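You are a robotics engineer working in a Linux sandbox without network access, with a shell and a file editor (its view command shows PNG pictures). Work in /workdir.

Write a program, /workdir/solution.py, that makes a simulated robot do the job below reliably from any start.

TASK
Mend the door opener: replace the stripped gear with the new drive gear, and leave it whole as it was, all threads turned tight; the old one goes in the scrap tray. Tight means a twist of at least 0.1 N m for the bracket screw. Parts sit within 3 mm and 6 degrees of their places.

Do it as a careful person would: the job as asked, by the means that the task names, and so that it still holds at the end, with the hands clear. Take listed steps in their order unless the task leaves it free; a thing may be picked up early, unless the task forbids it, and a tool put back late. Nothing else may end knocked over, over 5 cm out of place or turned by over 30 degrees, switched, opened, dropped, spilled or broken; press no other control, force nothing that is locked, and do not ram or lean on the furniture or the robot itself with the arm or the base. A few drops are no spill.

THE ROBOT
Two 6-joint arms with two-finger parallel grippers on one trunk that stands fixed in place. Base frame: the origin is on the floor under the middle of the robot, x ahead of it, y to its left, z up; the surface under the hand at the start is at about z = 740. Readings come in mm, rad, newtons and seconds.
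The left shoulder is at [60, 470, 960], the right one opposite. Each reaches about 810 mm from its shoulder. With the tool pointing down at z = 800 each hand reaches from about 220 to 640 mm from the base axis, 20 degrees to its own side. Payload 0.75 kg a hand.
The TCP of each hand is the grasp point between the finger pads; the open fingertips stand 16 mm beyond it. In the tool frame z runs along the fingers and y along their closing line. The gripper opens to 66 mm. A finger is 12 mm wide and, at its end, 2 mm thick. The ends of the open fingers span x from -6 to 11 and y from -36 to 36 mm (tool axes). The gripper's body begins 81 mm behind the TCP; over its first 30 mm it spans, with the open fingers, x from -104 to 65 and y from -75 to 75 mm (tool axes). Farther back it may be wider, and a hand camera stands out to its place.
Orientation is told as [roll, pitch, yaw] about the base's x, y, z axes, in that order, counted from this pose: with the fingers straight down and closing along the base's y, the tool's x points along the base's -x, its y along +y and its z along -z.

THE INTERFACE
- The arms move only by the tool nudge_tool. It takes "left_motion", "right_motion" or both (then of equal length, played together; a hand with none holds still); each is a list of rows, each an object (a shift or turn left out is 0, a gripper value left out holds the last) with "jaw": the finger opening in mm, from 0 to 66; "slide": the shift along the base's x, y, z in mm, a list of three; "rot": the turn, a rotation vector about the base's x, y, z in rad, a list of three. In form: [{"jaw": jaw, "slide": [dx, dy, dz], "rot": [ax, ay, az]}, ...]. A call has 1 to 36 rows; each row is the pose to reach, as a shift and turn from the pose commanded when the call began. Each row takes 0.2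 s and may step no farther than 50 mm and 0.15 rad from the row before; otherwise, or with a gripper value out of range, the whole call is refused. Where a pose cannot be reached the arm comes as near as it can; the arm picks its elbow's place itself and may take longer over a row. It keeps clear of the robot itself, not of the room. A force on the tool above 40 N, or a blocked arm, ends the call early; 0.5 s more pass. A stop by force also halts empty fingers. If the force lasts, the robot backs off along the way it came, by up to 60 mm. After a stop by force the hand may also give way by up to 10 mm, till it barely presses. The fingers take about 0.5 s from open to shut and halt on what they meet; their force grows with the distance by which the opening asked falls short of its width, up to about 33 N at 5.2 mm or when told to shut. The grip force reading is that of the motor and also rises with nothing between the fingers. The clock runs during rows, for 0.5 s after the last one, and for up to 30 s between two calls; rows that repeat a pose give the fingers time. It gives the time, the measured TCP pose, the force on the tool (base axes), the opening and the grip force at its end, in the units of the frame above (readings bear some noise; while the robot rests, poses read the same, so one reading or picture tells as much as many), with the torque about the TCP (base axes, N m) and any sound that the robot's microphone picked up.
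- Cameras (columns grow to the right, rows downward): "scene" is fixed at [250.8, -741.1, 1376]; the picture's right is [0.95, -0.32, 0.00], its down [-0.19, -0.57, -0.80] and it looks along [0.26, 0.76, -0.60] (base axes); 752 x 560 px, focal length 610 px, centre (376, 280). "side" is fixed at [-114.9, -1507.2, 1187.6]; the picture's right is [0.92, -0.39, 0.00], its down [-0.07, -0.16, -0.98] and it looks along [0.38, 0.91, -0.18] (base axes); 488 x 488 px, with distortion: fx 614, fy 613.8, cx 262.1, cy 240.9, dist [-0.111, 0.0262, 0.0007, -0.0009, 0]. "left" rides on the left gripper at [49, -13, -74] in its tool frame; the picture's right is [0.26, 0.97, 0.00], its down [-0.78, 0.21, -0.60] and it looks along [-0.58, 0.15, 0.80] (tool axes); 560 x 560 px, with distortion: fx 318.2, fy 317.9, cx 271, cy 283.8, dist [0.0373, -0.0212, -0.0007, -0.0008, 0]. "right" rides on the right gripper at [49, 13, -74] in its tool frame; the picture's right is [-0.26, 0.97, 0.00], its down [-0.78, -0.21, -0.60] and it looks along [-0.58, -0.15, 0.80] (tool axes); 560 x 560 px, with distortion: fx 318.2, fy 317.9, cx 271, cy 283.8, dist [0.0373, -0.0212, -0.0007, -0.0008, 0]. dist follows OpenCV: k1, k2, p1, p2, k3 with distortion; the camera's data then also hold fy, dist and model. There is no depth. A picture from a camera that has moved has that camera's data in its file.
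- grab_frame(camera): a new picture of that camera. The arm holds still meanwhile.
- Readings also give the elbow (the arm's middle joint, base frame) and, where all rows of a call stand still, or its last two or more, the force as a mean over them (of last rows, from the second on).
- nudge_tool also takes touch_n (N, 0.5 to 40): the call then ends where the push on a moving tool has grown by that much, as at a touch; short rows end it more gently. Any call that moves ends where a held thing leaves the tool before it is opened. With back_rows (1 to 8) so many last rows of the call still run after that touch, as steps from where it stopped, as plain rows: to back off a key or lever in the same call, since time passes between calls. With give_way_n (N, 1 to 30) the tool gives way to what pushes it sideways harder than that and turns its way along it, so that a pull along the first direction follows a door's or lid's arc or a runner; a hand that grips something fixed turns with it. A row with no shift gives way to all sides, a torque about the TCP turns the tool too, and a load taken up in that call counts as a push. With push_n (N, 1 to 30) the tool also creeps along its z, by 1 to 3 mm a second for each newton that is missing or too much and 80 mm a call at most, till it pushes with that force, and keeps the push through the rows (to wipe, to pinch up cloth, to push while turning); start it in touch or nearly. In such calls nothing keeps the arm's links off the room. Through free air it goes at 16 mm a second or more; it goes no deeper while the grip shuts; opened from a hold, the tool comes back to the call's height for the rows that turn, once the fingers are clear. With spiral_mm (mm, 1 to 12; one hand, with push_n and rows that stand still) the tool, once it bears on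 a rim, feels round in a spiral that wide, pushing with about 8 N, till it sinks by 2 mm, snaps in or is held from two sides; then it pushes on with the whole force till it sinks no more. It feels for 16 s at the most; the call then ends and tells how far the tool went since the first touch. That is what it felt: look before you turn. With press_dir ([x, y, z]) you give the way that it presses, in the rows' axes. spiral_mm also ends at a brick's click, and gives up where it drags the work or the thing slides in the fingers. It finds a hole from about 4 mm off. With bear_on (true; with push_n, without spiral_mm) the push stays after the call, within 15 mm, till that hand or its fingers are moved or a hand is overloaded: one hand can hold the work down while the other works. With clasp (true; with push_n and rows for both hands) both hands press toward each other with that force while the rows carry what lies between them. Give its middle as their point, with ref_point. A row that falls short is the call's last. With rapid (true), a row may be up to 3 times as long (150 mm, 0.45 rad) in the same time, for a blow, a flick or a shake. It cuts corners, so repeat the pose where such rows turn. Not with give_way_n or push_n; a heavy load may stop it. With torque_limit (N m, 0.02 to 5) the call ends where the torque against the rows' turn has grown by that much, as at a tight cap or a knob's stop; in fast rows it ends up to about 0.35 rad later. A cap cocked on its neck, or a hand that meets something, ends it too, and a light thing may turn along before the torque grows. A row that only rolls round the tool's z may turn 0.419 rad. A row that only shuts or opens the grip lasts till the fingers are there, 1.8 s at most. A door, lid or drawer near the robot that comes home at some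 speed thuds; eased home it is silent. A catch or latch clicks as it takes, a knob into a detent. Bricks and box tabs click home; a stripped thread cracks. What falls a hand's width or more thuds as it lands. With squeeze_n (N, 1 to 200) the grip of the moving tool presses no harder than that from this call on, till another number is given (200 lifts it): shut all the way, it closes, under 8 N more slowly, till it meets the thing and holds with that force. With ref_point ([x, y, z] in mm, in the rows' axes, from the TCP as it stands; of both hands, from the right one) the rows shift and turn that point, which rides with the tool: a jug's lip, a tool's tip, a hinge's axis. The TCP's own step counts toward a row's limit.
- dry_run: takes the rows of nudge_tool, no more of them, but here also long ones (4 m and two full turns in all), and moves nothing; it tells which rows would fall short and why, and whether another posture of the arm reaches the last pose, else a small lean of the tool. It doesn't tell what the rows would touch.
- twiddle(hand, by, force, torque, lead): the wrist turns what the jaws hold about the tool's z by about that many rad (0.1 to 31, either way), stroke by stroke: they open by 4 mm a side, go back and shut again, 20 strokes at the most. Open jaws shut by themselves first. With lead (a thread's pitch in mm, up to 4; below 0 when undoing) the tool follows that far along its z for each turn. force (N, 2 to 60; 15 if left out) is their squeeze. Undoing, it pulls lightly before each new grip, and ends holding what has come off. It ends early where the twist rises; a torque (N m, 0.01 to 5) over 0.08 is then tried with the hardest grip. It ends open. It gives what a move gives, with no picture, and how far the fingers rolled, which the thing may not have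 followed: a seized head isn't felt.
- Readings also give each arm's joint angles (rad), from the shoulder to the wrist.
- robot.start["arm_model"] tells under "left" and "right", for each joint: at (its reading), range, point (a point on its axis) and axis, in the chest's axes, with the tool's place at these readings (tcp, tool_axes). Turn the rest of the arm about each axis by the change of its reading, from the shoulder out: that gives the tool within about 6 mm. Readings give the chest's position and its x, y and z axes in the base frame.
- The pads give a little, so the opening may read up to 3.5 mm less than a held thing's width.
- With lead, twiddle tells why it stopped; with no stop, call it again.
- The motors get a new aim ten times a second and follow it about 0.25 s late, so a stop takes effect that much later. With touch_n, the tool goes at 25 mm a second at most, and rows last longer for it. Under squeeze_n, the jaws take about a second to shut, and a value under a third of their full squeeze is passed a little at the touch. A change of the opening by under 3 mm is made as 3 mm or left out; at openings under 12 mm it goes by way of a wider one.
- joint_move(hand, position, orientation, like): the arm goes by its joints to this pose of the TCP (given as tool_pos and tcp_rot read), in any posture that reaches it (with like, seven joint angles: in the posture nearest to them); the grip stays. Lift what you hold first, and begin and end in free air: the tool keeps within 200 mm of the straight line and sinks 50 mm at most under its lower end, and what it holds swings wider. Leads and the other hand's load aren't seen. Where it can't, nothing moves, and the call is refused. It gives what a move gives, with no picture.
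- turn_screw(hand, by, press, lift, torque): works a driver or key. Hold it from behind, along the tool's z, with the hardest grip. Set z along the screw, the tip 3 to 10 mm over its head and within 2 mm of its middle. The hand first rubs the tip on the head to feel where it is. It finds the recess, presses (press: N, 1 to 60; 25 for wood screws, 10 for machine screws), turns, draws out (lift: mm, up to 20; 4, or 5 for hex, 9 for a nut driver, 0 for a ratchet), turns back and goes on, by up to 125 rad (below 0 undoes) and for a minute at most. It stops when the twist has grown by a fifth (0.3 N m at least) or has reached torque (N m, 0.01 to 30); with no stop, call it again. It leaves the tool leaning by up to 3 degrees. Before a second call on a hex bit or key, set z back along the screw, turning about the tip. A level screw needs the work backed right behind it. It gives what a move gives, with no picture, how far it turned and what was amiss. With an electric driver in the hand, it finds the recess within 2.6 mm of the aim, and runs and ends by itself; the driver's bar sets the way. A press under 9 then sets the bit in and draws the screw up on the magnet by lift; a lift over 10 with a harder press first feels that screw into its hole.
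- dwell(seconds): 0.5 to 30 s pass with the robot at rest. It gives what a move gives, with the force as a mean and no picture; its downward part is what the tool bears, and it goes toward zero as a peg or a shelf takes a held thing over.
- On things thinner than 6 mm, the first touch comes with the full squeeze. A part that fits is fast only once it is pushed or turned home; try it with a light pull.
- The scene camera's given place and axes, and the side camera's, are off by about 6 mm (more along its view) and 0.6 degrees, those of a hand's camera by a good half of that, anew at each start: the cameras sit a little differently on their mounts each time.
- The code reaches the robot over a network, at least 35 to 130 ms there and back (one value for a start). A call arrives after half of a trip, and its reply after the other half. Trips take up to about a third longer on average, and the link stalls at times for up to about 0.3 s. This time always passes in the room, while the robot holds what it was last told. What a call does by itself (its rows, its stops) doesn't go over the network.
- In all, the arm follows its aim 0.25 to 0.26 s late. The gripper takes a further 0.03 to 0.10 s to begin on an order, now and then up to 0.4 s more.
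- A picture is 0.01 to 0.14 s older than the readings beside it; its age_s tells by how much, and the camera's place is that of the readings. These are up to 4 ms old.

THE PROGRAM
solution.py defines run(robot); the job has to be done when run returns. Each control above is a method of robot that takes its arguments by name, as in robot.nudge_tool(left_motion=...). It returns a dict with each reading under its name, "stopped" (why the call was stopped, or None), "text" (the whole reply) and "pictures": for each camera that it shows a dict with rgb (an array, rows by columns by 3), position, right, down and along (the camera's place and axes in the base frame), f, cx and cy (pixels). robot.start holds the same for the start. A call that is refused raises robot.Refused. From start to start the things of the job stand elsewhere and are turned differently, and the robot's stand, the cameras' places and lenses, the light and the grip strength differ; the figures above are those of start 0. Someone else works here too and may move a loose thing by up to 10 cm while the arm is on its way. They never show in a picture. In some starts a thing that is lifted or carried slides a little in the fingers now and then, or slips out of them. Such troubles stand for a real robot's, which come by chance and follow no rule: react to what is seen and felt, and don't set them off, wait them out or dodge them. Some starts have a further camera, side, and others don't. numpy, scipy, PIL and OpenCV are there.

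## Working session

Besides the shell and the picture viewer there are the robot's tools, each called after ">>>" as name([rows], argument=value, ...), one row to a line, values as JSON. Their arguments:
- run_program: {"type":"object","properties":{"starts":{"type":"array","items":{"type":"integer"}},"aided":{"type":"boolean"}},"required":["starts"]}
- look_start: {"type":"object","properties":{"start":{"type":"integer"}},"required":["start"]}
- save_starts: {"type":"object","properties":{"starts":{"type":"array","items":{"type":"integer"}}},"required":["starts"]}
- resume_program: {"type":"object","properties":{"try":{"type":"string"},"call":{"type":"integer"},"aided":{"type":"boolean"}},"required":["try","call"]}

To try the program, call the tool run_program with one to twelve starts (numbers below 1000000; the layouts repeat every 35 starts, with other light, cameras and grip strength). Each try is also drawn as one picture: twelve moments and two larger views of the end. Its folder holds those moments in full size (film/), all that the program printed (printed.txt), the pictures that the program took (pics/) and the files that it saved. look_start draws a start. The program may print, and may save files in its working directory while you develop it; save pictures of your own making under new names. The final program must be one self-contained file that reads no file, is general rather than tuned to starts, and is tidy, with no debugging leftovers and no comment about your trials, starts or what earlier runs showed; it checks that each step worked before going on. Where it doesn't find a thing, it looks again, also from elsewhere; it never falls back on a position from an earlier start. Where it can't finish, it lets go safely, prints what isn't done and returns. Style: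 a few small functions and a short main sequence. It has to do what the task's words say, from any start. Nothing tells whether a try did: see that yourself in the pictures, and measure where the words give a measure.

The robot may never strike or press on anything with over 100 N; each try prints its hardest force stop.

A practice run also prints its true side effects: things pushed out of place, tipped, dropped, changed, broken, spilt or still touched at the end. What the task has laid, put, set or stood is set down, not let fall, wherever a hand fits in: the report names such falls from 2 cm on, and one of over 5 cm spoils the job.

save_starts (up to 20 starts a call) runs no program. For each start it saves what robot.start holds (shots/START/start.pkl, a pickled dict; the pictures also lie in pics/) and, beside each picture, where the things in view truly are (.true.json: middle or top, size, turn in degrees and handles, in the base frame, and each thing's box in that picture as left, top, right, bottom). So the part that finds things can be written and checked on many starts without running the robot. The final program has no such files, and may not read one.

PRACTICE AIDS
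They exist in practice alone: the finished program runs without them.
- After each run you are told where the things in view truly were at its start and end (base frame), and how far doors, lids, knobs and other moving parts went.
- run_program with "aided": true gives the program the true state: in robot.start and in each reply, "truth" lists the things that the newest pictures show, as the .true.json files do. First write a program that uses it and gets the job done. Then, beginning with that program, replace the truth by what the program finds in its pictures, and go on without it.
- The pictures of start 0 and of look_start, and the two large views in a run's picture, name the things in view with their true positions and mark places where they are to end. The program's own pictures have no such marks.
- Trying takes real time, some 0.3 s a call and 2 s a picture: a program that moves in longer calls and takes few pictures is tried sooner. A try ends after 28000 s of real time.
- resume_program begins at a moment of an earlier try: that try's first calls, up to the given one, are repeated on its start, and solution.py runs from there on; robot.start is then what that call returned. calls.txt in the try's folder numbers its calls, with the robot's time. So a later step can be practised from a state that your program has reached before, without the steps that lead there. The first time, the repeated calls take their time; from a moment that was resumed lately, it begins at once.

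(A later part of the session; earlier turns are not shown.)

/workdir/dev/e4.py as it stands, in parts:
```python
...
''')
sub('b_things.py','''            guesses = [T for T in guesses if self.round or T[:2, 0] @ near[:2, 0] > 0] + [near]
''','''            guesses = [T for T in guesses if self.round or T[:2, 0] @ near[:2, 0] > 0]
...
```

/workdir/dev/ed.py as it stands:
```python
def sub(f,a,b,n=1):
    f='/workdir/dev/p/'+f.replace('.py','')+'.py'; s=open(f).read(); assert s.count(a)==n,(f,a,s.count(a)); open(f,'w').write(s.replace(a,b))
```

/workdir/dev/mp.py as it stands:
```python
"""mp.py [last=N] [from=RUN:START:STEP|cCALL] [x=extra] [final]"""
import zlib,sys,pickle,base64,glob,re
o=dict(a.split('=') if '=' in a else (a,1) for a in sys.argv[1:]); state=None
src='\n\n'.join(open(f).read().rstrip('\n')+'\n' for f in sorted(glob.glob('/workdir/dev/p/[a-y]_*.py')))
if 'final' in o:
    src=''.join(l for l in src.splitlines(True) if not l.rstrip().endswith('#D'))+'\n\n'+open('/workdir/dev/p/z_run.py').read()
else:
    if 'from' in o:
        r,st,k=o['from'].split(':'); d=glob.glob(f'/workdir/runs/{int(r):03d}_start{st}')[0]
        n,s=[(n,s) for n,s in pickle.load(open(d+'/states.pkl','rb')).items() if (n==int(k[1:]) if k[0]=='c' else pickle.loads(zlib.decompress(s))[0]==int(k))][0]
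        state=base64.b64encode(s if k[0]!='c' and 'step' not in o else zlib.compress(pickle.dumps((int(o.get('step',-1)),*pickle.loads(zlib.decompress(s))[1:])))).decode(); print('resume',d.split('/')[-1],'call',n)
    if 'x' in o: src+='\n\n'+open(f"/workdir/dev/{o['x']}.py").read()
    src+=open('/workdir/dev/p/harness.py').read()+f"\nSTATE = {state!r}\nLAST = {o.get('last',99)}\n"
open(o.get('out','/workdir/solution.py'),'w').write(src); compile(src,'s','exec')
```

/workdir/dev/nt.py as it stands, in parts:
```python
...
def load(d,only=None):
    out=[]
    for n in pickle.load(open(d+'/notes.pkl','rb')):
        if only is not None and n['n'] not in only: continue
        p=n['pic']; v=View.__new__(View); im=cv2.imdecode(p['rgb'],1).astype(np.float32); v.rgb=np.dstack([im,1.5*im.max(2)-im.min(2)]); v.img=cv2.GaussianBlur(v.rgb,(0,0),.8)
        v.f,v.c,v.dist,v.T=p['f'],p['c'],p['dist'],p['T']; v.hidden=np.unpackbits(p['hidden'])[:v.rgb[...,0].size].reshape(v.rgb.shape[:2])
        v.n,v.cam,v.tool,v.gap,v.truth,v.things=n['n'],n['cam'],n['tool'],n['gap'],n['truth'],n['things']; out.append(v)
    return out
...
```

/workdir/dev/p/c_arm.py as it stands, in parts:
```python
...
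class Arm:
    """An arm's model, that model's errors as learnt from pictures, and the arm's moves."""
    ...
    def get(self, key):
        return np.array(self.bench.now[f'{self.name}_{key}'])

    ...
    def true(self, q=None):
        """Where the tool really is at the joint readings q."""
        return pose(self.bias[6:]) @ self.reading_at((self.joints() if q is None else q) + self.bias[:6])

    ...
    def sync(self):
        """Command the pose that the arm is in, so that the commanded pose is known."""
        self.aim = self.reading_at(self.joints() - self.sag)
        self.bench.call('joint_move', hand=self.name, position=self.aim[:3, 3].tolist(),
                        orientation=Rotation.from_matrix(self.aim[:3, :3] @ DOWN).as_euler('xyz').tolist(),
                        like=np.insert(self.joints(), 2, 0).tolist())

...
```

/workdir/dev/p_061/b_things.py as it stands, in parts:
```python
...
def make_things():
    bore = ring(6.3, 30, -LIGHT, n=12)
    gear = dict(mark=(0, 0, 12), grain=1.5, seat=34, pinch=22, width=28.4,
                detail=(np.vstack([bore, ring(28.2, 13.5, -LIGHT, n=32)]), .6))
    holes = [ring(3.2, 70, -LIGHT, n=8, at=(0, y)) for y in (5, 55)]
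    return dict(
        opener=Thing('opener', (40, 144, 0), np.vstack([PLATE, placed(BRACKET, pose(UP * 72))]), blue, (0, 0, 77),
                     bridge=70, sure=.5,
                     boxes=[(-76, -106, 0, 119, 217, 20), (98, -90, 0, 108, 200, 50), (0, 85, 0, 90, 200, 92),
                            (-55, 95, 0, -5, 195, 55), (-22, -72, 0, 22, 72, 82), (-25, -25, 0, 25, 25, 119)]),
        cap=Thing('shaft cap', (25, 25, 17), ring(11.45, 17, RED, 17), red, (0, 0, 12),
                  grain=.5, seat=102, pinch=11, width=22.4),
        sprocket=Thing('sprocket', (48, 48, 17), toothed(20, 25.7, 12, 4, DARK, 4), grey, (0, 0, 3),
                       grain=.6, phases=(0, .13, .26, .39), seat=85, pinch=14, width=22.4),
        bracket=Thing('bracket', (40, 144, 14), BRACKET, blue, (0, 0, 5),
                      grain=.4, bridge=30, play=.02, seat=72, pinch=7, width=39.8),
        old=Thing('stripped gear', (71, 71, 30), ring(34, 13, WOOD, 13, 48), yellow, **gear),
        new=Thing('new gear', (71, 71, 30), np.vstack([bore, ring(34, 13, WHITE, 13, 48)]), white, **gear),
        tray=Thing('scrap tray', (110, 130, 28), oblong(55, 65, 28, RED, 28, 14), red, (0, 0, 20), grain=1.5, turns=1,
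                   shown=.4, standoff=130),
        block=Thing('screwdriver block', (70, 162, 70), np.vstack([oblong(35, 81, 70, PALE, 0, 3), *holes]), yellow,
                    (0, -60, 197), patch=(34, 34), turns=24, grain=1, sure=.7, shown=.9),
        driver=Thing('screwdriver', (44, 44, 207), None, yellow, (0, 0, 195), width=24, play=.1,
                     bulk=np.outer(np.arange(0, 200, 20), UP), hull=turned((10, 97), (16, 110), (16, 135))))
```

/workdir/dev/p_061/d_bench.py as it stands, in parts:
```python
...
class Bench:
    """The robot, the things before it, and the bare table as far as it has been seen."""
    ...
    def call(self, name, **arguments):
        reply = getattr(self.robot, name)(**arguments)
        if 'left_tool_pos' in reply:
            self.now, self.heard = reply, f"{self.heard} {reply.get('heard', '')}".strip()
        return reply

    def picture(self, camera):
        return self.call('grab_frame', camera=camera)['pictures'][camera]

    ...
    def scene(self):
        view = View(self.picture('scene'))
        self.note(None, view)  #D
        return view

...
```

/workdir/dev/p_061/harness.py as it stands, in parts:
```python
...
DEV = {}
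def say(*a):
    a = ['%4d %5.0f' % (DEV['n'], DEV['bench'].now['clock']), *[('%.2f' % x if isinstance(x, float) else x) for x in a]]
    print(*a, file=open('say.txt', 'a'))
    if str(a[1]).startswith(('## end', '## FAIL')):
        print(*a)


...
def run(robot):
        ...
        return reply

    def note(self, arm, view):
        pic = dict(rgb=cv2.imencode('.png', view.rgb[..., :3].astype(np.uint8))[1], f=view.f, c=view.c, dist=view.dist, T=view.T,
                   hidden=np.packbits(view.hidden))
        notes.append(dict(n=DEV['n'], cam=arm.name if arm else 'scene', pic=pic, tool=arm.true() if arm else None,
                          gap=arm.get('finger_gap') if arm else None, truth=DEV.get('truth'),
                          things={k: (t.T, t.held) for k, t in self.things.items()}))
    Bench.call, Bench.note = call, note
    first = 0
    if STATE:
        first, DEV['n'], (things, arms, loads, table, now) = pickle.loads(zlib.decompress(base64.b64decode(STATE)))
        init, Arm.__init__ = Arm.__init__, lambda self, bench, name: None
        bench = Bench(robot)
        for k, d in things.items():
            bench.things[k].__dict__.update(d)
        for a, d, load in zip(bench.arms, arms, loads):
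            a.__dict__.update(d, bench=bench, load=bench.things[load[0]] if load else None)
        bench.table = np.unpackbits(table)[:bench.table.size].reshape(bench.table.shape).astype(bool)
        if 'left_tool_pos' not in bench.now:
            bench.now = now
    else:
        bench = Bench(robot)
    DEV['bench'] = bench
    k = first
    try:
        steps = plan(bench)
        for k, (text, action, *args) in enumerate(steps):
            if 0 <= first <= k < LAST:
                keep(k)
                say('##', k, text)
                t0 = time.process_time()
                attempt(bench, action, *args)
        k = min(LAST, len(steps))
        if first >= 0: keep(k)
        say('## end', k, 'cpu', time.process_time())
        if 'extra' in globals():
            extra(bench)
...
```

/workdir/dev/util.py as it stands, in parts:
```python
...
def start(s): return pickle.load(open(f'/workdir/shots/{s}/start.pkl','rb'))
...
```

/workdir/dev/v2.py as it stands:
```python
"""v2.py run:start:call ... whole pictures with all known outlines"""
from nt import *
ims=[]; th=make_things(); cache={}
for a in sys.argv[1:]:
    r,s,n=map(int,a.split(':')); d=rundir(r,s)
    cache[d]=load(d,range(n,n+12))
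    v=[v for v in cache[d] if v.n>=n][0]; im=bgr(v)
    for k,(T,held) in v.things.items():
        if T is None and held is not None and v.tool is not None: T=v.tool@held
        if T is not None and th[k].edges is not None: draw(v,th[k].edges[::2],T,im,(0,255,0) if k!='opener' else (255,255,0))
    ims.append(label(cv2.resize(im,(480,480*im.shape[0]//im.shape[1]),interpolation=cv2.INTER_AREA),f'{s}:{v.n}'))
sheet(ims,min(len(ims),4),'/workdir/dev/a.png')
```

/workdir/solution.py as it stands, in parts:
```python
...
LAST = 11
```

```bash
cd /workdir/dev; python3 - <<'E'
from ed import sub
sub('b_things', "seat=85, pinch=14,", "seat=85, pinch=12.5,")
sub('b_things', "seat=72, pinch=7,", "seat=72, pinch=4,")
sub('harness', """    Bench.call, Bench.note = call, note
""", """    Bench.call, Bench.note = call, note
    plain_send = Arm.send
    rng = np.random.default_rng([int(abs(robot.start['left_tool_pos'][0]) * 10), int(abs(robot.start['right_tool_pos'][1]) * 10), DROP[3] if DROP else 0])
    DEV['rows'] = rng.integers(DROP[1], DROP[2]) if DROP else 1e9

    def send(self, steps, jaw=None, **options):
        if self.load and DROP and DEV.get('step') == DROP[0] and DEV['rows'] >= 0 and self.true()[2, 3] > DROP[4]:
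            k = DEV['rows']
            DEV['rows'] -= len(steps)
            if DEV['rows'] < 0:
                steps = (list(steps) + [steps[-1]] * 3)[:k + 3]
                rows = [dict(slide=d[:3].tolist(), rot=d[3:].tolist(), **({'jaw': self.load.width + 4} if i >= k else {})) for i, d in enumerate(steps)]
                self.bench.call('nudge_tool', **{self.name + '_motion': rows})
                self.bench.call('nudge_tool', **{self.name + '_motion': [dict(jaw=0)] * 3})
                self.sync()
                self.bench.picture('scene')
                say('DROPPED', self.load.name, 'at', self.true()[:3, 3] - self.bench.opener.T[:3, 3], [(t['name'], (t['centre'] - self.bench.opener.T[:3, 3]).round(), t.get('tilt')) for t in DEV.get('truth', []) if self.load.name.split()[-1] in t['name'] and t.get('centre')])
                self.bench.scene()
                return False
        return plain_send(self, steps, jaw, **options)
    Arm.send = send
""")
sub('harness', "            if 0 <= first <= k < LAST:\n", "            if 0 <= first <= k < LAST and (not ONLY or k in ONLY):\n                DEV['step'] = k\n")
s=open('mp.py').read()
s=s.replace("""LAST = {o.get('last',99)}\\n\"""","""LAST = {o.get('last',99)}\\nONLY = [{o.get('only','')}]\\nDROP = [{o.get('drop','')}]\\n\"""")
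s=s.replace('[final]"""','[final] [only=0,1,2] [drop=STEP,ROWMIN,ROWMAX,SEED,ZMIN]"""')
open('mp.py','w').write(s)
E
python3 - <<'E'
import pickle,glob
for d in sorted(glob.glob('/workdir/runs/059_*'))[:6]:
    L=pickle.load(open(d+'/log.pkl','rb')); st={int(l.split()[0]):l.split()[3] for l in open(d+'/say.txt') if ' ## ' in l}
    rows={}; step=None; prev=None
    for i,n,kw,r in L:
        step=st.get(i-1,step)
        for h in ('left','right'):
            if h+'_motion' in kw and prev and 20<prev[h+'_finger_gap']<41 and prev[h+'_gripper_force']>10 and prev[h+'_tool_pos'][2]>865: rows[step]=rows.get(step,0)+len(kw[h+'_motion'])
        if 'left_tool_pos' in r: prev=r
    print(d[-8:],rows)
E
python3 mp.py only=0,1,2 drop=2,0,45,0,860
```

```text
_start18 {'1': 34, '2': 43, '5': 57, '6': 83, '7': 109, '8': 84, '11': 551, '12': 160, '13': 81, '14': 113, '15': 41}
_start19 {'1': 34, '2': 34, '5': 32, '6': 60, '7': 128, '8': 71, '11': 300, '12': 121, '13': 128, '14': 57, '15': 52}
_start20 {'1': 33, '2': 41, '5': 47, '6': 56, '7': 56, '8': 65}
_start21 {'1': 32, '2': 35, '5': 42, '6': 46, '7': 101, '8': 68, '11': 166, '12': 138, '13': 99, '14': 55, '15': 81}
_start23 {'1': 42, '2': 61, '5': 62, '6': 54, '7': 68, '8': 82, '11': 631, '12': 168, '13': 99, '14': 154, '15': 66}
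_start25 {'1': 36, '2': 63, '5': 55, '6': 52, '7': 87, '8': 73, '11': 306, '12': 345, '13': 102, '14': 101, '15': 42}
```

```bash
cd /workdir/dev; python3 mp.py only=0,1,2 drop=2,0,34,0,860
```

```text
(no output)
```

>>> run_program(starts=[0,1,2,4,5,6,9,12,15,22,23,26], aided=true)

```text
start 0: the program ran to its end; ended at 135 s after 100 calls; force stops 0; side effects: none; picture: runs/065_start0/film.png
truly, at the start (base frame, mm): new drive gear middle [483.0, 324.0, 755.0], turned -6.0 degrees; bearing bracket middle [450.0, -40.0, 818.0], turned -90.0 degrees; chain sprocket middle [450.0, -40.0, 833.0], turned -90.0 degrees; bracket screw middle [450.0, -98.0, 811.0], turned -90.0 degrees; shaft cap middle [450.0, -40.0, 851.0], turned -90.0 degrees; stripped gear middle [450.0, -40.0, 789.0], turned -90.0 degrees; scrap tray inside top [547.0, -323.0, 744.0], turned 4.0 degrees; cross screwdriver middle [424.0, -339.0, 848.0], turned -96.0 degrees; screw block middle [408.0, -278.0, 775.0], turned -78.0 degrees; scrap tray middle [547.0, -323.0, 754.0], turned -86.0 degrees
truly, at the end (base frame, mm): new drive gear middle [483.0, 324.0, 755.0], turned -6.0 degrees; bearing bracket middle [450.0, -40.0, 818.0], turned -90.0 degrees; chain sprocket middle [449.0, -42.0, 854.0], turned -88.0 degrees; bracket screw middle [450.0, -98.0, 811.0], turned -90.0 degrees; shaft cap middle [338.0, -40.0, 748.0], turned -82.0 degrees; stripped gear middle [450.0, -40.0, 789.0], turned -90.0 degrees; scrap tray inside top [547.0, -323.0, 744.0], turned 4.0 degrees; cross screwdriver middle [424.0, -339.0, 848.0], turned -96.0 degrees; screw block middle [408.0, -278.0, 775.0], turned -78.0 degrees; scrap tray middle [547.0, -323.0, 754.0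], turned -86.0 degrees
<run_path>.Failed: the sprocket was not found
 100   134 ## FAILED in 2

start 1: the program ran to its end; ended at 132 s after 82 calls; force stops 0; side effects: none; picture: runs/065_start1/film.png
truly, at the start (base frame, mm): new drive gear middle [377.0, 179.0, 755.0], turned -69.0 degrees; bearing bracket middle [450.0, -90.0, 818.0], turned -90.0 degrees; chain sprocket middle [450.0, -90.0, 833.0], turned -90.0 degrees; bracket screw middle [450.0, -32.0, 811.0], turned -90.0 degrees; bracket screw middle [450.0, -148.0, 811.0], turned -90.0 degrees; shaft cap middle [450.0, -90.0, 851.0], turned -90.0 degrees; stripped gear middle [450.0, -90.0, 789.0], turned -90.0 degrees; scrap tray inside top [601.0, -303.0, 744.0], turned 0.0 degrees; cross screwdriver middle [458.0, -364.0, 848.0], turned -91.0 degrees; screw block middle [437.0, -304.0, 775.0], turned -73.0 degrees
truly, at the end (base frame, mm): new drive gear middle [377.0, 179.0, 755.0], turned -69.0 degrees; bearing bracket middle [450.0, -90.0, 818.0], turned -90.0 degrees; chain sprocket middle [294.0, -20.0, 748.0], turned -71.0 degrees; bracket screw middle [450.0, -32.0, 811.0], turned -90.0 degrees; bracket screw middle [450.0, -148.0, 811.0], turned -90.0 degrees; shaft cap middle [329.0, -92.0, 748.0], turned -80.0 degrees; stripped gear middle [450.0, -90.0, 789.0], turned -90.0 degrees; scrap tray inside top [601.0, -303.0, 744.0], turned 0.0 degrees; screw block middle [437.0, -304.0, 775.0], turned -73.0 degrees; cross screwdriver middle [458.0, -364.0, 848.0], turned -91.0 degrees; scrap tray middle [601.0, -303.0, 754.0], turned -90.0 degrees
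  82   132 ## end 17 cpu 11.67

start 2: the program ran to its end; ended at 131 s after 101 calls; force stops 0; side effects: none; picture: runs/065_start2/film.png
truly, at the start (base frame, mm): new drive gear middle [603.0, 124.0, 755.0], turned 151.0 degrees; bearing bracket middle [450.0, 60.0, 818.0], turned -90.0 degrees; chain sprocket middle [450.0, 60.0, 833.0], turned -90.0 degrees; bracket screw middle [450.0, 118.0, 811.0], turned -90.0 degrees; bracket screw middle [450.0, 2.0, 811.0], turned -90.0 degrees; shaft cap middle [450.0, 60.0, 851.0], turned -90.0 degrees; stripped gear middle [450.0, 60.0, 789.0], turned -90.0 degrees; scrap tray inside top [627.0, -147.0, 744.0], turned 11.0 degrees; cross screwdriver middle [332.0, -287.0, 848.0], turned -124.0 degrees; screw block middle [346.0, -225.0, 775.0], turned -106.0 degrees; scrap tray middle [627.0, -147.0, 754.0], turned -79.0 degrees
truly, at the end (base frame, mm): new drive gear middle [603.0, 124.0, 755.0], turned 151.0 degrees; bearing bracket middle [450.0, 60.0, 818.0], turned -90.0 degrees; chain sprocket middle [449.0, 63.0, 854.0], turned -91.0 degrees; bracket screw middle [450.0, 118.0, 811.0], turned -90.0 degrees; bracket screw middle [450.0, 2.0, 811.0], turned -90.0 degrees; shaft cap middle [337.0, 62.0, 748.0], turned -99.0 degrees; stripped gear middle [450.0, 60.0, 789.0], turned -90.0 degrees; scrap tray inside top [627.0, -147.0, 744.0], turned 11.0 degrees; cross screwdriver middle [332.0, -287.0, 848.0], turned -124.0 degrees; screw block middle [346.0, -225.0, 775.0], turned -106.0 degrees
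<run_path>.Failed: the sprocket was not found
 101   131 ## FAILED in 2

start 4: the program ran to its end; ended at 140 s after 83 calls; force stops 0; side effects: none; picture: runs/065_start4/film.png
truly, at the start (base frame, mm): new drive gear middle [366.0, 326.0, 755.0], turned 27.0 degrees; bearing bracket middle [350.0, 60.0, 818.0], turned -90.0 degrees; chain sprocket middle [350.0, 60.0, 833.0], turned -90.0 degrees; bracket screw middle [350.0, 118.0, 811.0], turned -90.0 degrees; bracket screw middle [350.0, 2.0, 811.0], turned -90.0 degrees; shaft cap middle [350.0, 60.0, 851.0], turned -90.0 degrees; stripped gear middle [350.0, 60.0, 789.0], turned -90.0 degrees; scrap tray inside top [466.0, -116.0, 744.0], turned 13.0 degrees; cross screwdriver middle [315.0, -286.0, 848.0], turned -118.0 degrees; screw block middle [323.0, -224.0, 775.0], turned -100.0 degrees; scrap tray middle [466.0, -116.0, 754.0], turned -77.0 degrees
truly, at the end (base frame, mm): new drive gear middle [366.0, 326.0, 755.0], turned 27.0 degrees; bearing bracket middle [350.0, 60.0, 818.0], turned -90.0 degrees; chain sprocket middle [321.0, 404.0, 748.0], turned -63.0 degrees; bracket screw middle [350.0, 118.0, 811.0], turned -90.0 degrees; bracket screw middle [350.0, 2.0, 811.0], turned -90.0 degrees; shaft cap middle [257.0, -73.0, 748.0], turned -65.0 degrees; stripped gear middle [350.0, 60.0, 789.0], turned -90.0 degrees; scrap tray inside top [466.0, -116.0, 744.0], turned 13.0 degrees; cross screwdriver middle [315.0, -286.0, 848.0], turned -118.0 degrees; screw block middle [323.0, -224.0, 775.0], turned -100.0 degrees
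  83   140 ## end 17 cpu 20.71

start 5: the program ran to its end; ended at 135 s after 97 calls; force stops 0; side effects: none; picture: runs/065_start5/film.png
truly, at the start (base frame, mm): new drive gear middle [399.0, 272.0, 755.0], turned -113.0 degrees; bearing bracket middle [400.0, -40.0, 818.0], turned -90.0 degrees; chain sprocket middle [400.0, -40.0, 833.0], turned -90.0 degrees; bracket screw middle [400.0, 18.0, 811.0], turned -90.0 degrees; bracket screw middle [400.0, -98.0, 811.0], turned -90.0 degrees; shaft cap middle [400.0, -40.0, 851.0], turned -90.0 degrees; stripped gear middle [400.0, -40.0, 789.0], turned -90.0 degrees; scrap tray inside top [538.0, -281.0, 744.0], turned -7.0 degrees; cross screwdriver middle [424.0, -335.0, 848.0], turned -105.0 degrees; screw block middle [418.0, -272.0, 775.0], turned -87.0 degrees; scrap tray middle [538.0, -281.0, 754.0], turned -97.0 degrees
truly, at the end (base frame, mm): new drive gear middle [399.0, 272.0, 755.0], turned -113.0 degrees; bearing bracket middle [400.0, -40.0, 818.0], turned -90.0 degrees; chain sprocket middle [398.0, -44.0, 854.0], turned -85.0 degrees; bracket screw middle [400.0, -98.0, 811.0], turned -90.0 degrees; shaft cap middle [289.0, -63.0, 748.0], turned -81.0 degrees; stripped gear middle [400.0, -40.0, 789.0], turned -90.0 degrees; scrap tray inside top [538.0, -281.0, 744.0], turned -7.0 degrees; cross screwdriver middle [424.0, -335.0, 848.0], turned -105.0 degrees; screw block middle [418.0, -272.0, 775.0], turned -87.0 degrees; scrap tray middle [538.0, -281.0, 754.0], turned -97.0 degrees
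<run_path>.Failed: the sprocket was not found
  97   134 ## FAILED in 2

start 6: the program ran to its end; ended at 181 s after 133 calls; force stops 0; side effects: none; picture: runs/065_start6/film.png
truly, at the start (base frame, mm): new drive gear middle [635.0, 357.0, 755.0], turned 88.0 degrees; bearing bracket middle [400.0, 10.0, 818.0], turned -90.0 degrees; chain sprocket middle [400.0, 10.0, 833.0], turned -90.0 degrees; bracket screw middle [400.0, 68.0, 811.0], turned -90.0 degrees; bracket screw middle [400.0, -48.0, 811.0], turned -90.0 degrees; shaft cap middle [400.0, 10.0, 851.0], turned -90.0 degrees; stripped gear middle [400.0, 10.0, 789.0], turned -90.0 degrees; scrap tray inside top [520.0, -204.0, 744.0], turned 21.0 degrees; cross screwdriver middle [294.0, -321.0, 848.0], turned -114.0 degrees; screw block middle [299.0, -258.0, 775.0], turned -96.0 degrees; scrap tray middle [520.0, -204.0, 754.0], turned -69.0 degrees; leaflet middle [719.0, -56.0, 873.0], turned -87.0 degrees
truly, at the end (base frame, mm): new drive gear middle [635.0, 357.0, 755.0], turned 88.0 degrees; bearing bracket middle [400.0, 10.0, 818.0], turned -90.0 degrees; chain sprocket middle [399.0, 12.0, 854.0], turned -93.0 degrees; bracket screw middle [400.0, -48.0, 811.0], turned -90.0 degrees; shaft cap middle [291.0, 22.0, 748.0], turned -99.0 degrees; stripped gear middle [400.0, 10.0, 789.0], turned -90.0 degrees; scrap tray inside top [520.0, -204.0, 744.0], turned 21.0 degrees; cross screwdriver middle [294.0, -321.0, 848.0], turned -114.0 degrees; screw block middle [299.0, -258.0, 775.0], turned -96.0 degrees; scrap tray middle [520.0, -204.0, 754.0], turned -69.0 degrees
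<run_path>.Failed: the sprocket was not found
 133   180 ## FAILED in 2

start 9: the program ran to its end; ended at 133 s after 83 calls; force stops 0; side effects: none; picture: runs/065_start9/film.png
truly, at the start (base frame, mm): new drive gear middle [350.0, 224.0, 755.0], turned -66.0 degrees; bearing bracket middle [400.0, -40.0, 818.0], turned -90.0 degrees; chain sprocket middle [400.0, -40.0, 833.0], turned -90.0 degrees; bracket screw middle [400.0, 18.0, 811.0], turned -90.0 degrees; bracket screw middle [400.0, -98.0, 811.0], turned -90.0 degrees; shaft cap middle [400.0, -40.0, 851.0], turned -90.0 degrees; stripped gear middle [400.0, -40.0, 789.0], turned -90.0 degrees; scrap tray inside top [476.0, -228.0, 744.0], turned -8.0 degrees; cross screwdriver middle [318.0, -344.0, 848.0], turned -108.0 degrees; screw block middle [315.0, -280.0, 775.0], turned -90.0 degrees; scrap tray middle [476.0, -228.0, 754.0], turned -98.0 degrees
truly, at the end (base frame, mm): new drive gear middle [350.0, 224.0, 755.0], turned -66.0 degrees; bearing bracket middle [400.0, -40.0, 818.0], turned -90.0 degrees; chain sprocket middle [277.0, 60.0, 748.0], turned -74.0 degrees; bracket screw middle [400.0, 18.0, 811.0], turned -90.0 degrees; bracket screw middle [400.0, -98.0, 811.0], turned -90.0 degrees; shaft cap middle [289.0, -59.0, 748.0], turned -81.0 degrees; stripped gear middle [400.0, -40.0, 789.0], turned -90.0 degrees; scrap tray inside top [476.0, -228.0, 744.0], turned -8.0 degrees; screw block middle [315.0, -280.0, 775.0], turned -90.0 degrees; scrap tray middle [476.0, -228.0, 754.0], turned -98.0 degrees; cross screwdriver middle [318.0, -344.0, 848.0], turned -108.0 degrees; leaflet middle [705.0, -40.0, 873.0], turned -92.0 degrees
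  83   133 ## end 17 cpu 11.65

start 12: the program ran to its end; ended at 144 s after 80 calls; force stops 0; side effects: none; picture: runs/065_start12/film.png
truly, at the start (base frame, mm): new drive gear middle [508.0, 221.0, 755.0], turned 101.0 degrees; bearing bracket middle [350.0, 60.0, 818.0], turned -90.0 degrees; chain sprocket middle [350.0, 60.0, 833.0], turned -90.0 degrees; bracket screw middle [350.0, 118.0, 811.0], turned -90.0 degrees; bracket screw middle [350.0, 2.0, 811.0], turned -90.0 degrees; shaft cap middle [350.0, 60.0, 851.0], turned -90.0 degrees; stripped gear middle [350.0, 60.0, 789.0], turned -90.0 degrees; scrap tray inside top [496.0, -139.0, 744.0], turned -2.0 degrees; cross screwdriver middle [341.0, -289.0, 848.0], turned -120.0 degrees; screw block middle [352.0, -227.0, 775.0], turned -102.0 degrees; scrap tray middle [496.0, -139.0, 754.0], turned -92.0 degrees; leaflet middle [714.0, 93.0, 873.0], turned -80.0 degrees
truly, at the end (base frame, mm): new drive gear middle [508.0, 221.0, 755.0], turned 101.0 degrees; bearing bracket middle [350.0, 60.0, 818.0], turned -90.0 degrees; chain sprocket middle [343.0, 381.0, 748.0], turned -53.0 degrees; bracket screw middle [350.0, 118.0, 811.0], turned -90.0 degrees; bracket screw middle [350.0, 2.0, 811.0], turned -90.0 degrees; shaft cap middle [321.0, 321.0, 748.0], turned -45.0 degrees; stripped gear middle [350.0, 60.0, 789.0], turned -90.0 degrees; scrap tray inside top [496.0, -139.0, 744.0], turned -2.0 degrees; cross screwdriver middle [341.0, -289.0, 848.0], turned -120.0 degrees; screw block middle [352.0, -227.0, 775.0], turned -102.0 degrees
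  80   144 ## end 17 cpu 24.62

start 15: the program ran to its end; ended at 145 s after 92 calls; force stops 0; side effects: none; picture: runs/065_start15/film.png
truly, at the start (base frame, mm): new drive gear middle [464.0, 322.0, 755.0], turned -63.0 degrees; bearing bracket middle [400.0, 60.0, 818.0], turned -90.0 degrees; chain sprocket middle [400.0, 60.0, 833.0], turned -90.0 degrees; bracket screw middle [400.0, 118.0, 811.0], turned -90.0 degrees; bracket screw middle [400.0, 2.0, 811.0], turned -90.0 degrees; shaft cap middle [400.0, 60.0, 851.0], turned -90.0 degrees; stripped gear middle [400.0, 60.0, 789.0], turned -90.0 degrees; scrap tray inside top [529.0, -180.0, 744.0], turned 1.0 degrees; cross screwdriver middle [404.0, -317.0, 848.0], turned -94.0 degrees; screw block middle [386.0, -256.0, 775.0], turned -76.0 degrees; scrap tray middle [529.0, -180.0, 754.0], turned -89.0 degrees; leaflet middle [742.0, -42.0, 873.0], turned -87.0 degrees
truly, at the end (base frame, mm): new drive gear middle [464.0, 322.0, 755.0], turned -63.0 degrees; bearing bracket middle [400.0, 60.0, 818.0], turned -90.0 degrees; chain sprocket middle [273.0, 177.0, 748.0], turned -92.0 degrees; bracket screw middle [400.0, 118.0, 811.0], turned -90.0 degrees; bracket screw middle [400.0, 2.0, 811.0], turned -90.0 degrees; shaft cap middle [284.0, 57.0, 748.0], turned -101.0 degrees; stripped gear middle [400.0, 60.0, 789.0], turned -90.0 degrees; scrap tray inside top [529.0, -180.0, 744.0], turned 1.0 degrees; cross screwdriver middle [404.0, -317.0, 848.0], turned -94.0 degrees; screw block middle [386.0, -256.0, 775.0], turned -76.0 degrees; scrap tray middle [529.0, -180.0, 754.0], turned -89.0 degrees
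  92   145 ## end 17 cpu 13.08

start 22: the program ran to its end; ended at 128 s after 95 calls; force stops 0; side effects: none; picture: runs/065_start22/film.png
truly, at the start (base frame, mm): new drive gear middle [487.0, 181.0, 755.0], turned -106.0 degrees; bearing bracket middle [450.0, -140.0, 818.0], turned -90.0 degrees; chain sprocket middle [450.0, -140.0, 833.0], turned -90.0 degrees; bracket screw middle [450.0, -82.0, 811.0], turned -90.0 degrees; bracket screw middle [450.0, -198.0, 811.0], turned -90.0 degrees; shaft cap middle [450.0, -140.0, 851.0], turned -90.0 degrees; stripped gear middle [450.0, -140.0, 789.0], turned -90.0 degrees; scrap tray inside top [562.0, -351.0, 744.0], turned -17.0 degrees; cross screwdriver middle [384.0, -501.0, 848.0], turned -78.0 degrees; screw block middle [349.0, -447.0, 775.0], turned -60.0 degrees
truly, at the end (base frame, mm): new drive gear middle [487.0, 181.0, 755.0], turned -106.0 degrees; bearing bracket middle [450.0, -140.0, 818.0], turned -90.0 degrees; chain sprocket middle [448.0, -142.0, 854.0], turned -89.0 degrees; bracket screw middle [450.0, -82.0, 811.0], turned -90.0 degrees; bracket screw middle [450.0, -198.0, 811.0], turned -90.0 degrees; shaft cap middle [335.0, -132.0, 748.0], turned -79.0 degrees; stripped gear middle [450.0, -140.0, 789.0], turned -90.0 degrees; scrap tray inside top [562.0, -351.0, 744.0], turned -17.0 degrees; cross screwdriver middle [384.0, -501.0, 848.0], turned -78.0 degrees; screw block middle [349.0, -447.0, 775.0], turned -60.0 degrees; scrap tray middle [562.0, -351.0, 754.0], turned -107.0 degrees
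<run_path>.Failed: the sprocket was not found
  95   127 ## FAILED in 2

start 23: the program ran to its end; ended at 194 s after 125 calls; force stops 0; side effects: none; picture: runs/065_start23/film.png
truly, at the start (base frame, mm): new drive gear middle [505.0, 149.0, 755.0], turned 157.0 degrees; bearing bracket middle [350.0, -40.0, 818.0], turned -90.0 degrees; chain sprocket middle [350.0, -40.0, 833.0], turned -90.0 degrees; bracket screw middle [350.0, 18.0, 811.0], turned -90.0 degrees; bracket screw middle [350.0, -98.0, 811.0], turned -90.0 degrees; shaft cap middle [350.0, -40.0, 851.0], turned -90.0 degrees; stripped gear middle [350.0, -40.0, 789.0], turned -90.0 degrees; scrap tray inside top [496.0, -286.0, 744.0], turned -14.0 degrees; cross screwdriver middle [325.0, -303.0, 848.0], turned -111.0 degrees; screw block middle [325.0, -240.0, 775.0], turned -93.0 degrees; scrap tray middle [496.0, -286.0, 754.0], turned -104.0 degrees; leaflet middle [709.0, -2.0, 873.0], turned -87.0 degrees
truly, at the end (base frame, mm): new drive gear middle [505.0, 149.0, 755.0], turned 157.0 degrees; bearing bracket middle [350.0, -40.0, 818.0], turned -90.0 degrees; chain sprocket middle [304.0, -156.0, 761.0], turned 46.0 degrees; bracket screw middle [350.0, 18.0, 811.0], turned -90.0 degrees; bracket screw middle [350.0, -98.0, 811.0], turned -90.0 degrees; shaft cap middle [255.0, -172.0, 748.0], turned -129.0 degrees; stripped gear middle [350.0, -40.0, 789.0], turned -90.0 degrees; scrap tray inside top [496.0, -286.0, 744.0], turned -14.0 degrees; cross screwdriver middle [319.0, -323.0, 848.0], turned -64.0 degrees; screw block middle [324.0, -258.0, 775.0], turned -94.0 degrees; scrap tray middle [496.0, -286.0, 754.0], turned -104.0 degrees
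<run_path>.Failed: the sprocket was not found
 125   193 ## FAILED in 2

start 26: the program ran to its end; ended at 159 s after 108 calls; force stops 0; side effects: none; picture: runs/065_start26/film.png
truly, at the start (base frame, mm): new drive gear middle [585.0, 292.0, 755.0], turned 28.0 degrees; bearing bracket middle [450.0, 10.0, 818.0], turned -90.0 degrees; chain sprocket middle [450.0, 10.0, 833.0], turned -90.0 degrees; bracket screw middle [450.0, 68.0, 811.0], turned -90.0 degrees; bracket screw middle [450.0, -48.0, 811.0], turned -90.0 degrees; shaft cap middle [450.0, 10.0, 851.0], turned -90.0 degrees; stripped gear middle [450.0, 10.0, 789.0], turned -90.0 degrees; scrap tray inside top [578.0, -189.0, 744.0], turned -7.0 degrees; cross screwdriver middle [398.0, -365.0, 848.0], turned -110.0 degrees; screw block middle [397.0, -301.0, 775.0], turned -92.0 degrees; scrap tray middle [578.0, -189.0, 754.0], turned -97.0 degrees
truly, at the end (base frame, mm): new drive gear middle [585.0, 292.0, 755.0], turned 28.0 degrees; bearing bracket middle [450.0, 10.0, 818.0], turned -90.0 degrees; chain sprocket middle [450.0, 10.0, 833.0], turned -93.0 degrees; bracket screw middle [450.0, 68.0, 811.0], turned -90.0 degrees; bracket screw middle [450.0, -48.0, 811.0], turned -90.0 degrees; shaft cap middle [334.0, 13.0, 748.0], turned -98.0 degrees; stripped gear middle [450.0, 10.0, 789.0], turned -90.0 degrees; scrap tray inside top [578.0, -189.0, 744.0], turned -7.0 degrees; cross screwdriver middle [398.0, -365.0, 848.0], turned -110.0 degrees; screw block middle [397.0, -301.0, 775.0], turned -92.0 degrees; scrap tray middle [578.0, -189.0, 754.0], turned -97.0 degrees
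<run_path>.Failed: the sprocket was not found
 108   158 ## FAILED in 2
```

```bash
cd /workdir/dev; grep -h DROPPED /workdir/runs/065_*/say.txt | sed 's/  */ /g; s/array//g' | cut -c1-200; python3 sm.py 65
```

```text
 54 87 DROPPED sprocket at [ -0.1 0.58 153.12] [('chain sprocket', ([ -4., -16., 114.]), 21)]
 52 86 DROPPED sprocket at [ 0.55 0.95 150.39] [('chain sprocket', ([-0., -5., 93.]), 0)]
 48 91 DROPPED sprocket at [ 1.47 -1.71 139.6 ] [('chain sprocket', ([11., 1., 93.]), 0)]
 63 101 DROPPED sprocket at [ 2. -0.52 147.36] [('chain sprocket', ([ 1., -0., 93.]), 0)]
 57 89 DROPPED sprocket at [ 0.03 -0.18 156.27] [('chain sprocket', ([ 4., -3., 114.]), 26)]
 53 87 DROPPED sprocket at [ 0.94 1.14 158.13] [('chain sprocket', ([ 2., -2., 114.]), 22)]
 53 97 DROPPED sprocket at [ -0.01 -0.19 226.24] [('chain sprocket', ([-25., -90., 27.]), 0)]
 62 108 DROPPED sprocket at [ 0.64 -1.23 159.58] [('chain sprocket', ([ 3., -8., 93.]), 0)]
 51 94 DROPPED sprocket at [ 0.04 -0.3 162.96] [('chain sprocket', ([-101., 62., 8.]), 0)]
 51 85 DROPPED sprocket at [ 0.23 0.84 148.53] [('chain sprocket', ([ -7., -3., 114.]), 31)]
 87 130 DROPPED sprocket at [ 0.07 -0.27 150.34] [('chain sprocket', ([ -6., 4., 114.]), 22)]
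 50 84 DROPPED sprocket at [ 1.34 1.8 143.8 ] [('chain sprocket', ([ 5., -10., 93.]), 0)]
065_start0 ## FAILED in rocks  sweeps 0
    [2] 55 the sprocket is not in the hand; [2]  Failed: the sprocket was not found
065_start1 ## end 17 rocks  sweeps 0
    [2] 53 the sprocket is not in the hand
065_start12 ## end 17 rocks  sweeps 0
    [2] 49 the sprocket is not in the hand
065_start15 ## end 17 rocks  sweeps 0
    [2] 64 the sprocket is not in the hand
065_start2 ## FAILED in rocks  sweeps 0
    [2] 58 the left arm was stopped on its way; [2]  Failed: the sprocket was not found
065_start22 ## FAILED in rocks  sweeps 0
    [2] 54 the sprocket is not in the hand; [2]  Failed: the sprocket was not found
065_start23 ## FAILED in rocks 2:1 sweeps 0
    [2] 54 the right arm was stopped on its way; [2] 81 SLIP; [2] 82 the sprocket is not in the hand; [2]  Failed: the sprocket was not found
065_start26 ## FAILED in rocks 1:1 sweeps 0
    [2] 63 the sprocket is not in the hand; [2]  Failed: the sprocket was not found
065_start4 ## end 17 rocks  sweeps 0
    [2] 52 the sprocket is not in the hand
065_start5 ## FAILED in rocks  sweeps 0
    [2] 52 the sprocket is not in the hand; [2]  Failed: the sprocket was not found
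065_start6 ## FAILED in rocks  sweeps 0
    [2] 88 the sprocket is not in the hand; [2]  Failed: the sprocket was not found
065_start9 ## end 17 rocks  sweeps 0
    [2] 51 the sprocket is not in the hand
```

```bash
cd /workdir/dev; awk '$1>=62 && $1<=72' /workdir/runs/065_start26/say.txt | cut -c1-170;echo;  awk '$1>=53 && $1<=90' /workdir/runs/065_start23/say.txt | grep -v route| cut -c1-170; python3 v2.py 65:26:66 65:0:58 65:22:57 65:23:66
```

```text
  62   108 DROPPED sprocket at [  0.64  -1.23 159.58] [('chain sprocket', array([ 3., -8., 93.]), 0)]
  63   108    ease [ 0.26 -0.79  2.89] [-8.  10.5 -2. ]
  63   108 MISSED the sprocket is not in the hand
  65   111   route left [array([447.,  18., 921.]), array([447.,  17., 888.])] room 1.75 0.75
  67   112   locate left [ 0.02 -0.01 -0.05] [0. 0. 0.] 0.11 [0.29 0.34 0.61]
  67   112 spot on shaft sprocket [-0.11  0.19 -0.84] [ 0.01 -0.01 -0.  ] 0.20
  67   112    * chain sprocket [450.0, 10.0, 833.0] -93.00 0
  68   112 find sprocket [470.39 -37.66 739.84] 0.37
  68   112   route left [array([448.,  16., 897.]), array([ 330.,  130., 1050.])] room 20.27 15
  70   116   locate left [-0.23  0.69  0.59] [ 0.09 -0.04 -0.07] 0.90 [0.76 0.76 0.54]
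  70   116 find sprocket [489.07 158.84 740.84] 0.23
  71   116 find sprocket [470.83 -38.1  739.72] 0.35
  71   116   route left [array([ 331.,  129., 1052.]), array([ 330.,  130., 1050.])] room 203.40 15

  53    97 DROPPED sprocket at [ -0.01  -0.19 226.24] [('chain sprocket', array([-25., -90.,  27.]), 0)]
  54    97 MISSED the right arm was stopped on its way
  58   102   locate right [0.05 0.09 0.13] [ 0.03 -0.    0.05] 0.84 [0.19 0.19 0.17]
  58   102 spot on shaft sprocket [ 1.2  -0.12  0.88] [-0.  0.  0.] 0.22
  58   102    * chain sprocket [329.0, -128.0, 767.0] -107.00 0
  59   102 find sprocket [ 337.25 -132.67  740.59] 0.56
  61   106   locate right [ 1.52 -0.46  0.41] [-0.05 -0.24 -0.16] 0.93 [0.56 0.53 0.48]
  61   106 find sprocket [ 334.26 -126.1   743.74] 0.61
  63   108   locate right [-0.89 -1.25  0.33] [ 0.37  0.07 -0.01] 0.87 [0.72 0.58 0.4 ]
  63   108 free spot sprocket 58.87 [ 282. -400.  740.]
  63   108 choose sprocket right cost 26.76 tilt 4.01 [ 334. -126.  740.] -0.36 5 [ 282. -400.  740.] -0.00 24
  66   117   locate right [-0.84  0.47 -0.76] [-0.12  0.11  0.28] 0.90 [0.2  0.18 0.26]
  66   117 spot sprocket [-1.25  0.03 15.59] [ 0.1  -0.25  0.  ] 0.68
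  66   117    * chain sprocket [329.0, -128.0, 767.0] -107.00 0
  72   126 pinched sprocket [-5.82  2.78  0.31] 22.6 [-6.1 -2.1  8.7]
  73   128    ease [ -5.4   -2.52 -80.53] [-1.4  1.8 -6.7]
  74   130    ease [ -4.1   -4.09 -72.72] [-1.7  0.8 -5.3]
  75   133    ease [ -2.    -5.37 -64.6 ] [ 0.8  0.5 -5.5]
  76   135    ease [ -1.1   -6.34 -56.39] [-0.3  0.9 -5.5]
  77   137    ease [ -1.8   -5.57 -48.77] [ 0.1  0.2 -4.4]
  78   139    ease [ -1.87  -5.34 -40.77] [-0.8 -0.1 -5.8]
  79   141    ease [ -3.26  -7.37 -37.  ] [ -0.2   0.7 -11.7]
  80   145     rock [ -0.98  -1.81 -21.07] [-3.7 -4.5  0.6]
  81   148 STOPPED stopped in row 7 (right hand): the held thing left the tool; the commanded pose is now the measured one [ 333.36 -130.32  854.28] 0.0
  82   148    ease [  0.44  -6.25 -12.83] [1.2 1.8 1.4]
  82   148 MISSED the sprocket is not in the hand
  86   153   locate right [ 0.17  0.01 -0.01] [-0.01  0.09  0.02] 0.95 [0.16 0.15 0.2 ]
  86   153 spot sprocket [-26.58 -26.3    2.24] [-0.04  0.   58.62] 0.38
  86   153    * chain sprocket [304.0, -156.0, 761.0] 46.00 154
  87   153 find sprocket [331.82 103.03 739.97] 0.25
  89   156   locate right [ 1.31  0.01 -0.13] [-0.09 -0.35 -0.23] 0.96 [0.46 0.48 0.49]
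  89   156 find sprocket [ 308.21 -153.38  743.98] 0.50
  90   156 find sprocket [ 313.61 -159.    740.2 ] 0.37
```

View /workdir/dev/a.png

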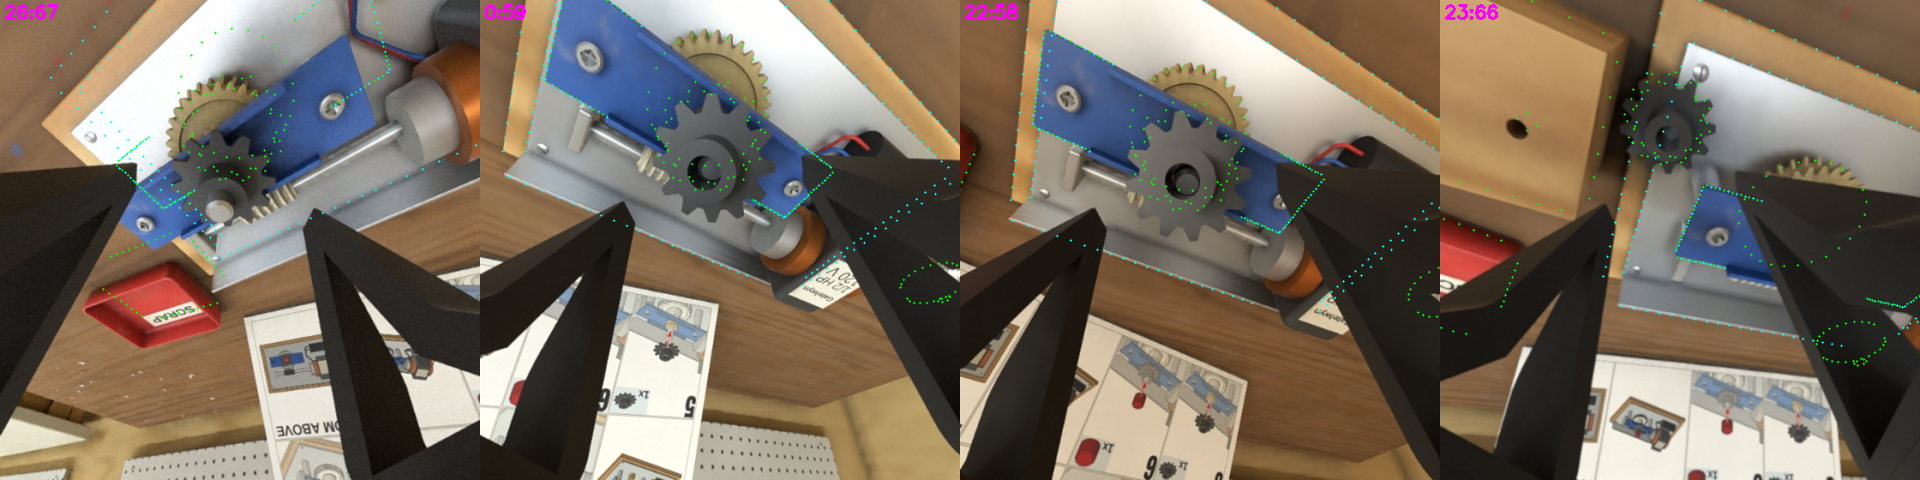

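```bash
cd /workdir/dev; python3 - <<'E'
import pickle,numpy as np
L=pickle.load(open('/workdir/runs/065_start26/log.pkl','rb'))
for i,n,kw,r in L[54:70]:
    print(i,n,len(kw.get('left_motion',[])),r.get('clock'),r.get('left_tool_pos'),r.get('left_tcp_rot'),r.get('left_joint angles'),r.get('stopped'), kw.get('camera',''))
E
awk '$1>=44 && $1<=62' /workdir/runs/065_start26/say.txt | cut -c1-170; ls /workdir/runs/065_start26/pics | tail -22 | head -12
```

```text
55 nudge_tool 7 97.1 [453.1, 17.3, 854.9] [0.024, -0.082, -0.892] [0.862, 0.993, 0.0, 0.646, -0.023, 1.421, -0.026] None 
56 nudge_tool 7 99.1 [453.3, 17.0, 862.9] [0.024, -0.08, -0.892] [0.862, 0.995, 0.0, 0.616, -0.023, 1.452, -0.026] None 
57 nudge_tool 7 101.2 [453.6, 16.7, 872.3] [0.024, -0.08, -0.892] [0.864, 0.997, 0.0, 0.579, -0.023, 1.485, -0.026] None 
58 nudge_tool 7 103.2 [454.2, 16.2, 884.1] [0.024, -0.091, -0.887] [0.864, 0.986, 0.0, 0.56, -0.023, 1.504, -0.023] None 
59 nudge_tool 8 106.0 [453.4, 15.8, 892.5] [0.021, -0.089, -0.887] [0.862, 0.991, 0.0, 0.522, -0.019, 1.541, -0.023] None 
60 nudge_tool 3 107.5 [453.7, 15.5, 893.9] [0.019, -0.086, -0.885] [0.862, 1.002, 0.0, 0.496, -0.017, 1.559, -0.023] None 
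61 joint_move 0 108.3 [454.4, 15.5, 896.6] [0.023, -0.087, -0.887] [0.862, 1.007, 0.0, 0.478, -0.021, 1.567, -0.024] None 
62 grab_frame 0 None None None None None scene
63 grab_frame 0 None None None None None scene
64 nudge_tool 2 109.7 [452.9, 16.8, 911.5] [0.023, -0.07, -0.885] [0.862, 1.063, 0.0, 0.316, -0.021, 1.691, -0.026] None 
65 nudge_tool 2 111.1 [453.8, 16.6, 918.3] [0.023, -0.08, -0.885] [0.862, 1.07, 0.0, 0.281, -0.021, 1.71, -0.024] None 
66 nudge_tool 2 112.2 [454.9, 15.1, 893.3] [0.023, -0.112, -0.887] [0.862, 0.962, 0.0, 0.579, -0.021, 1.489, -0.023] None 
67 grab_frame 0 None None None None None left
68 grab_frame 0 None None None None None scene
69 nudge_tool 12 115.8 [339.0, 128.3, 1050.1] [0.045, 0.01, -0.017] [0.895, 0.318, 0.0, 1.175, -0.021, 1.691, 0.874] None 
70 grab_frame 0 None None None None None left
  47    84   locate left [ 1.27  0.48 -0.83] [-0.02 -0.05  0.09] 0.94 [0.19 0.24 0.22]
  47    84 spot on shaft sprocket [-0.4   0.08 -0.22] [ 0.    0.04 -0.  ] 0.76
  47    84    * chain sprocket [450.0, 10.0, 833.0] -90.00 0
  53    93 pinched sprocket [-0.29  0.86 -2.08] 22.4 [-3.   3.   0.1]
  54    95    ease [ -0.8    1.02 -45.83] [-2.3  1.1 -4.4]
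  55    97    ease [ -0.94   0.97 -38.86] [ 1.8 -2.8 -5.2]
  56    99    ease [ -0.76   0.69 -30.87] [ 1.  -1.2 -4.9]
  57   101    ease [ -0.52   0.38 -21.5 ] [ 1.2 -1.  -3.9]
  58   103    ease [ 0.07 -0.12 -9.6 ] [ 12.1 -13.6  -0.1]
  62   108 DROPPED sprocket at [  0.64  -1.23 159.58] [('chain sprocket', array([ 3., -8., 93.]), 0)]
109_scene.json
109_scene.png
111_right.json
111_right.png
112_scene.json
112_scene.png
115_left.json
115_left.png
116_scene.json
116_scene.png
118_left.json
118_left.png
```

```bash
cd /workdir/dev; cat /workdir/runs/065_start26/pics/115_left.json | head -c 600; echo; ls /workdir/runs/065_start26/pics | head -30 | tr '\n' ' '; python3 - <<'E'
import pickle
L=pickle.load(open('/workdir/runs/065_start26/log.pkl','rb'))
print([ (k,str(v)[:300]) for k,v in L[66][3].items() if k!='truth'])
E
```

```text
{"position": [289.2, 383.0, 1120.8], "right": [-0.2368, 0.9706, 0.0437], "down": [0.8083, 0.1719, 0.5632], "along": [0.539, 0.1687, -0.8252], "f": 318.2, "cx": 271.0, "cy": 283.8, "fy": 317.9, "dist": [0.0373, -0.0212, -0.0007, -0.0008, 0], "model": "radial", "age_s": 0.049}
000_left.json 000_left.png 000_right.json 000_right.png 000_scene.json 000_scene.png 000_side.json 000_side.png 004_left.json 004_left.png 010_right.json 010_right.png 011_scene.json 011_scene.png 013_left.json 013_left.png 017_right.json 017_right.png 023_left.json 023_left.png 042_left.json 042_left.png 053_left.json 053_left.png 059_left.json 059_left.png 078_scene.json 078_scene.png 079_scene.json 079_scene.png [('stopped', 'None'), ('text', 'taken'), ('taken', '')]
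```

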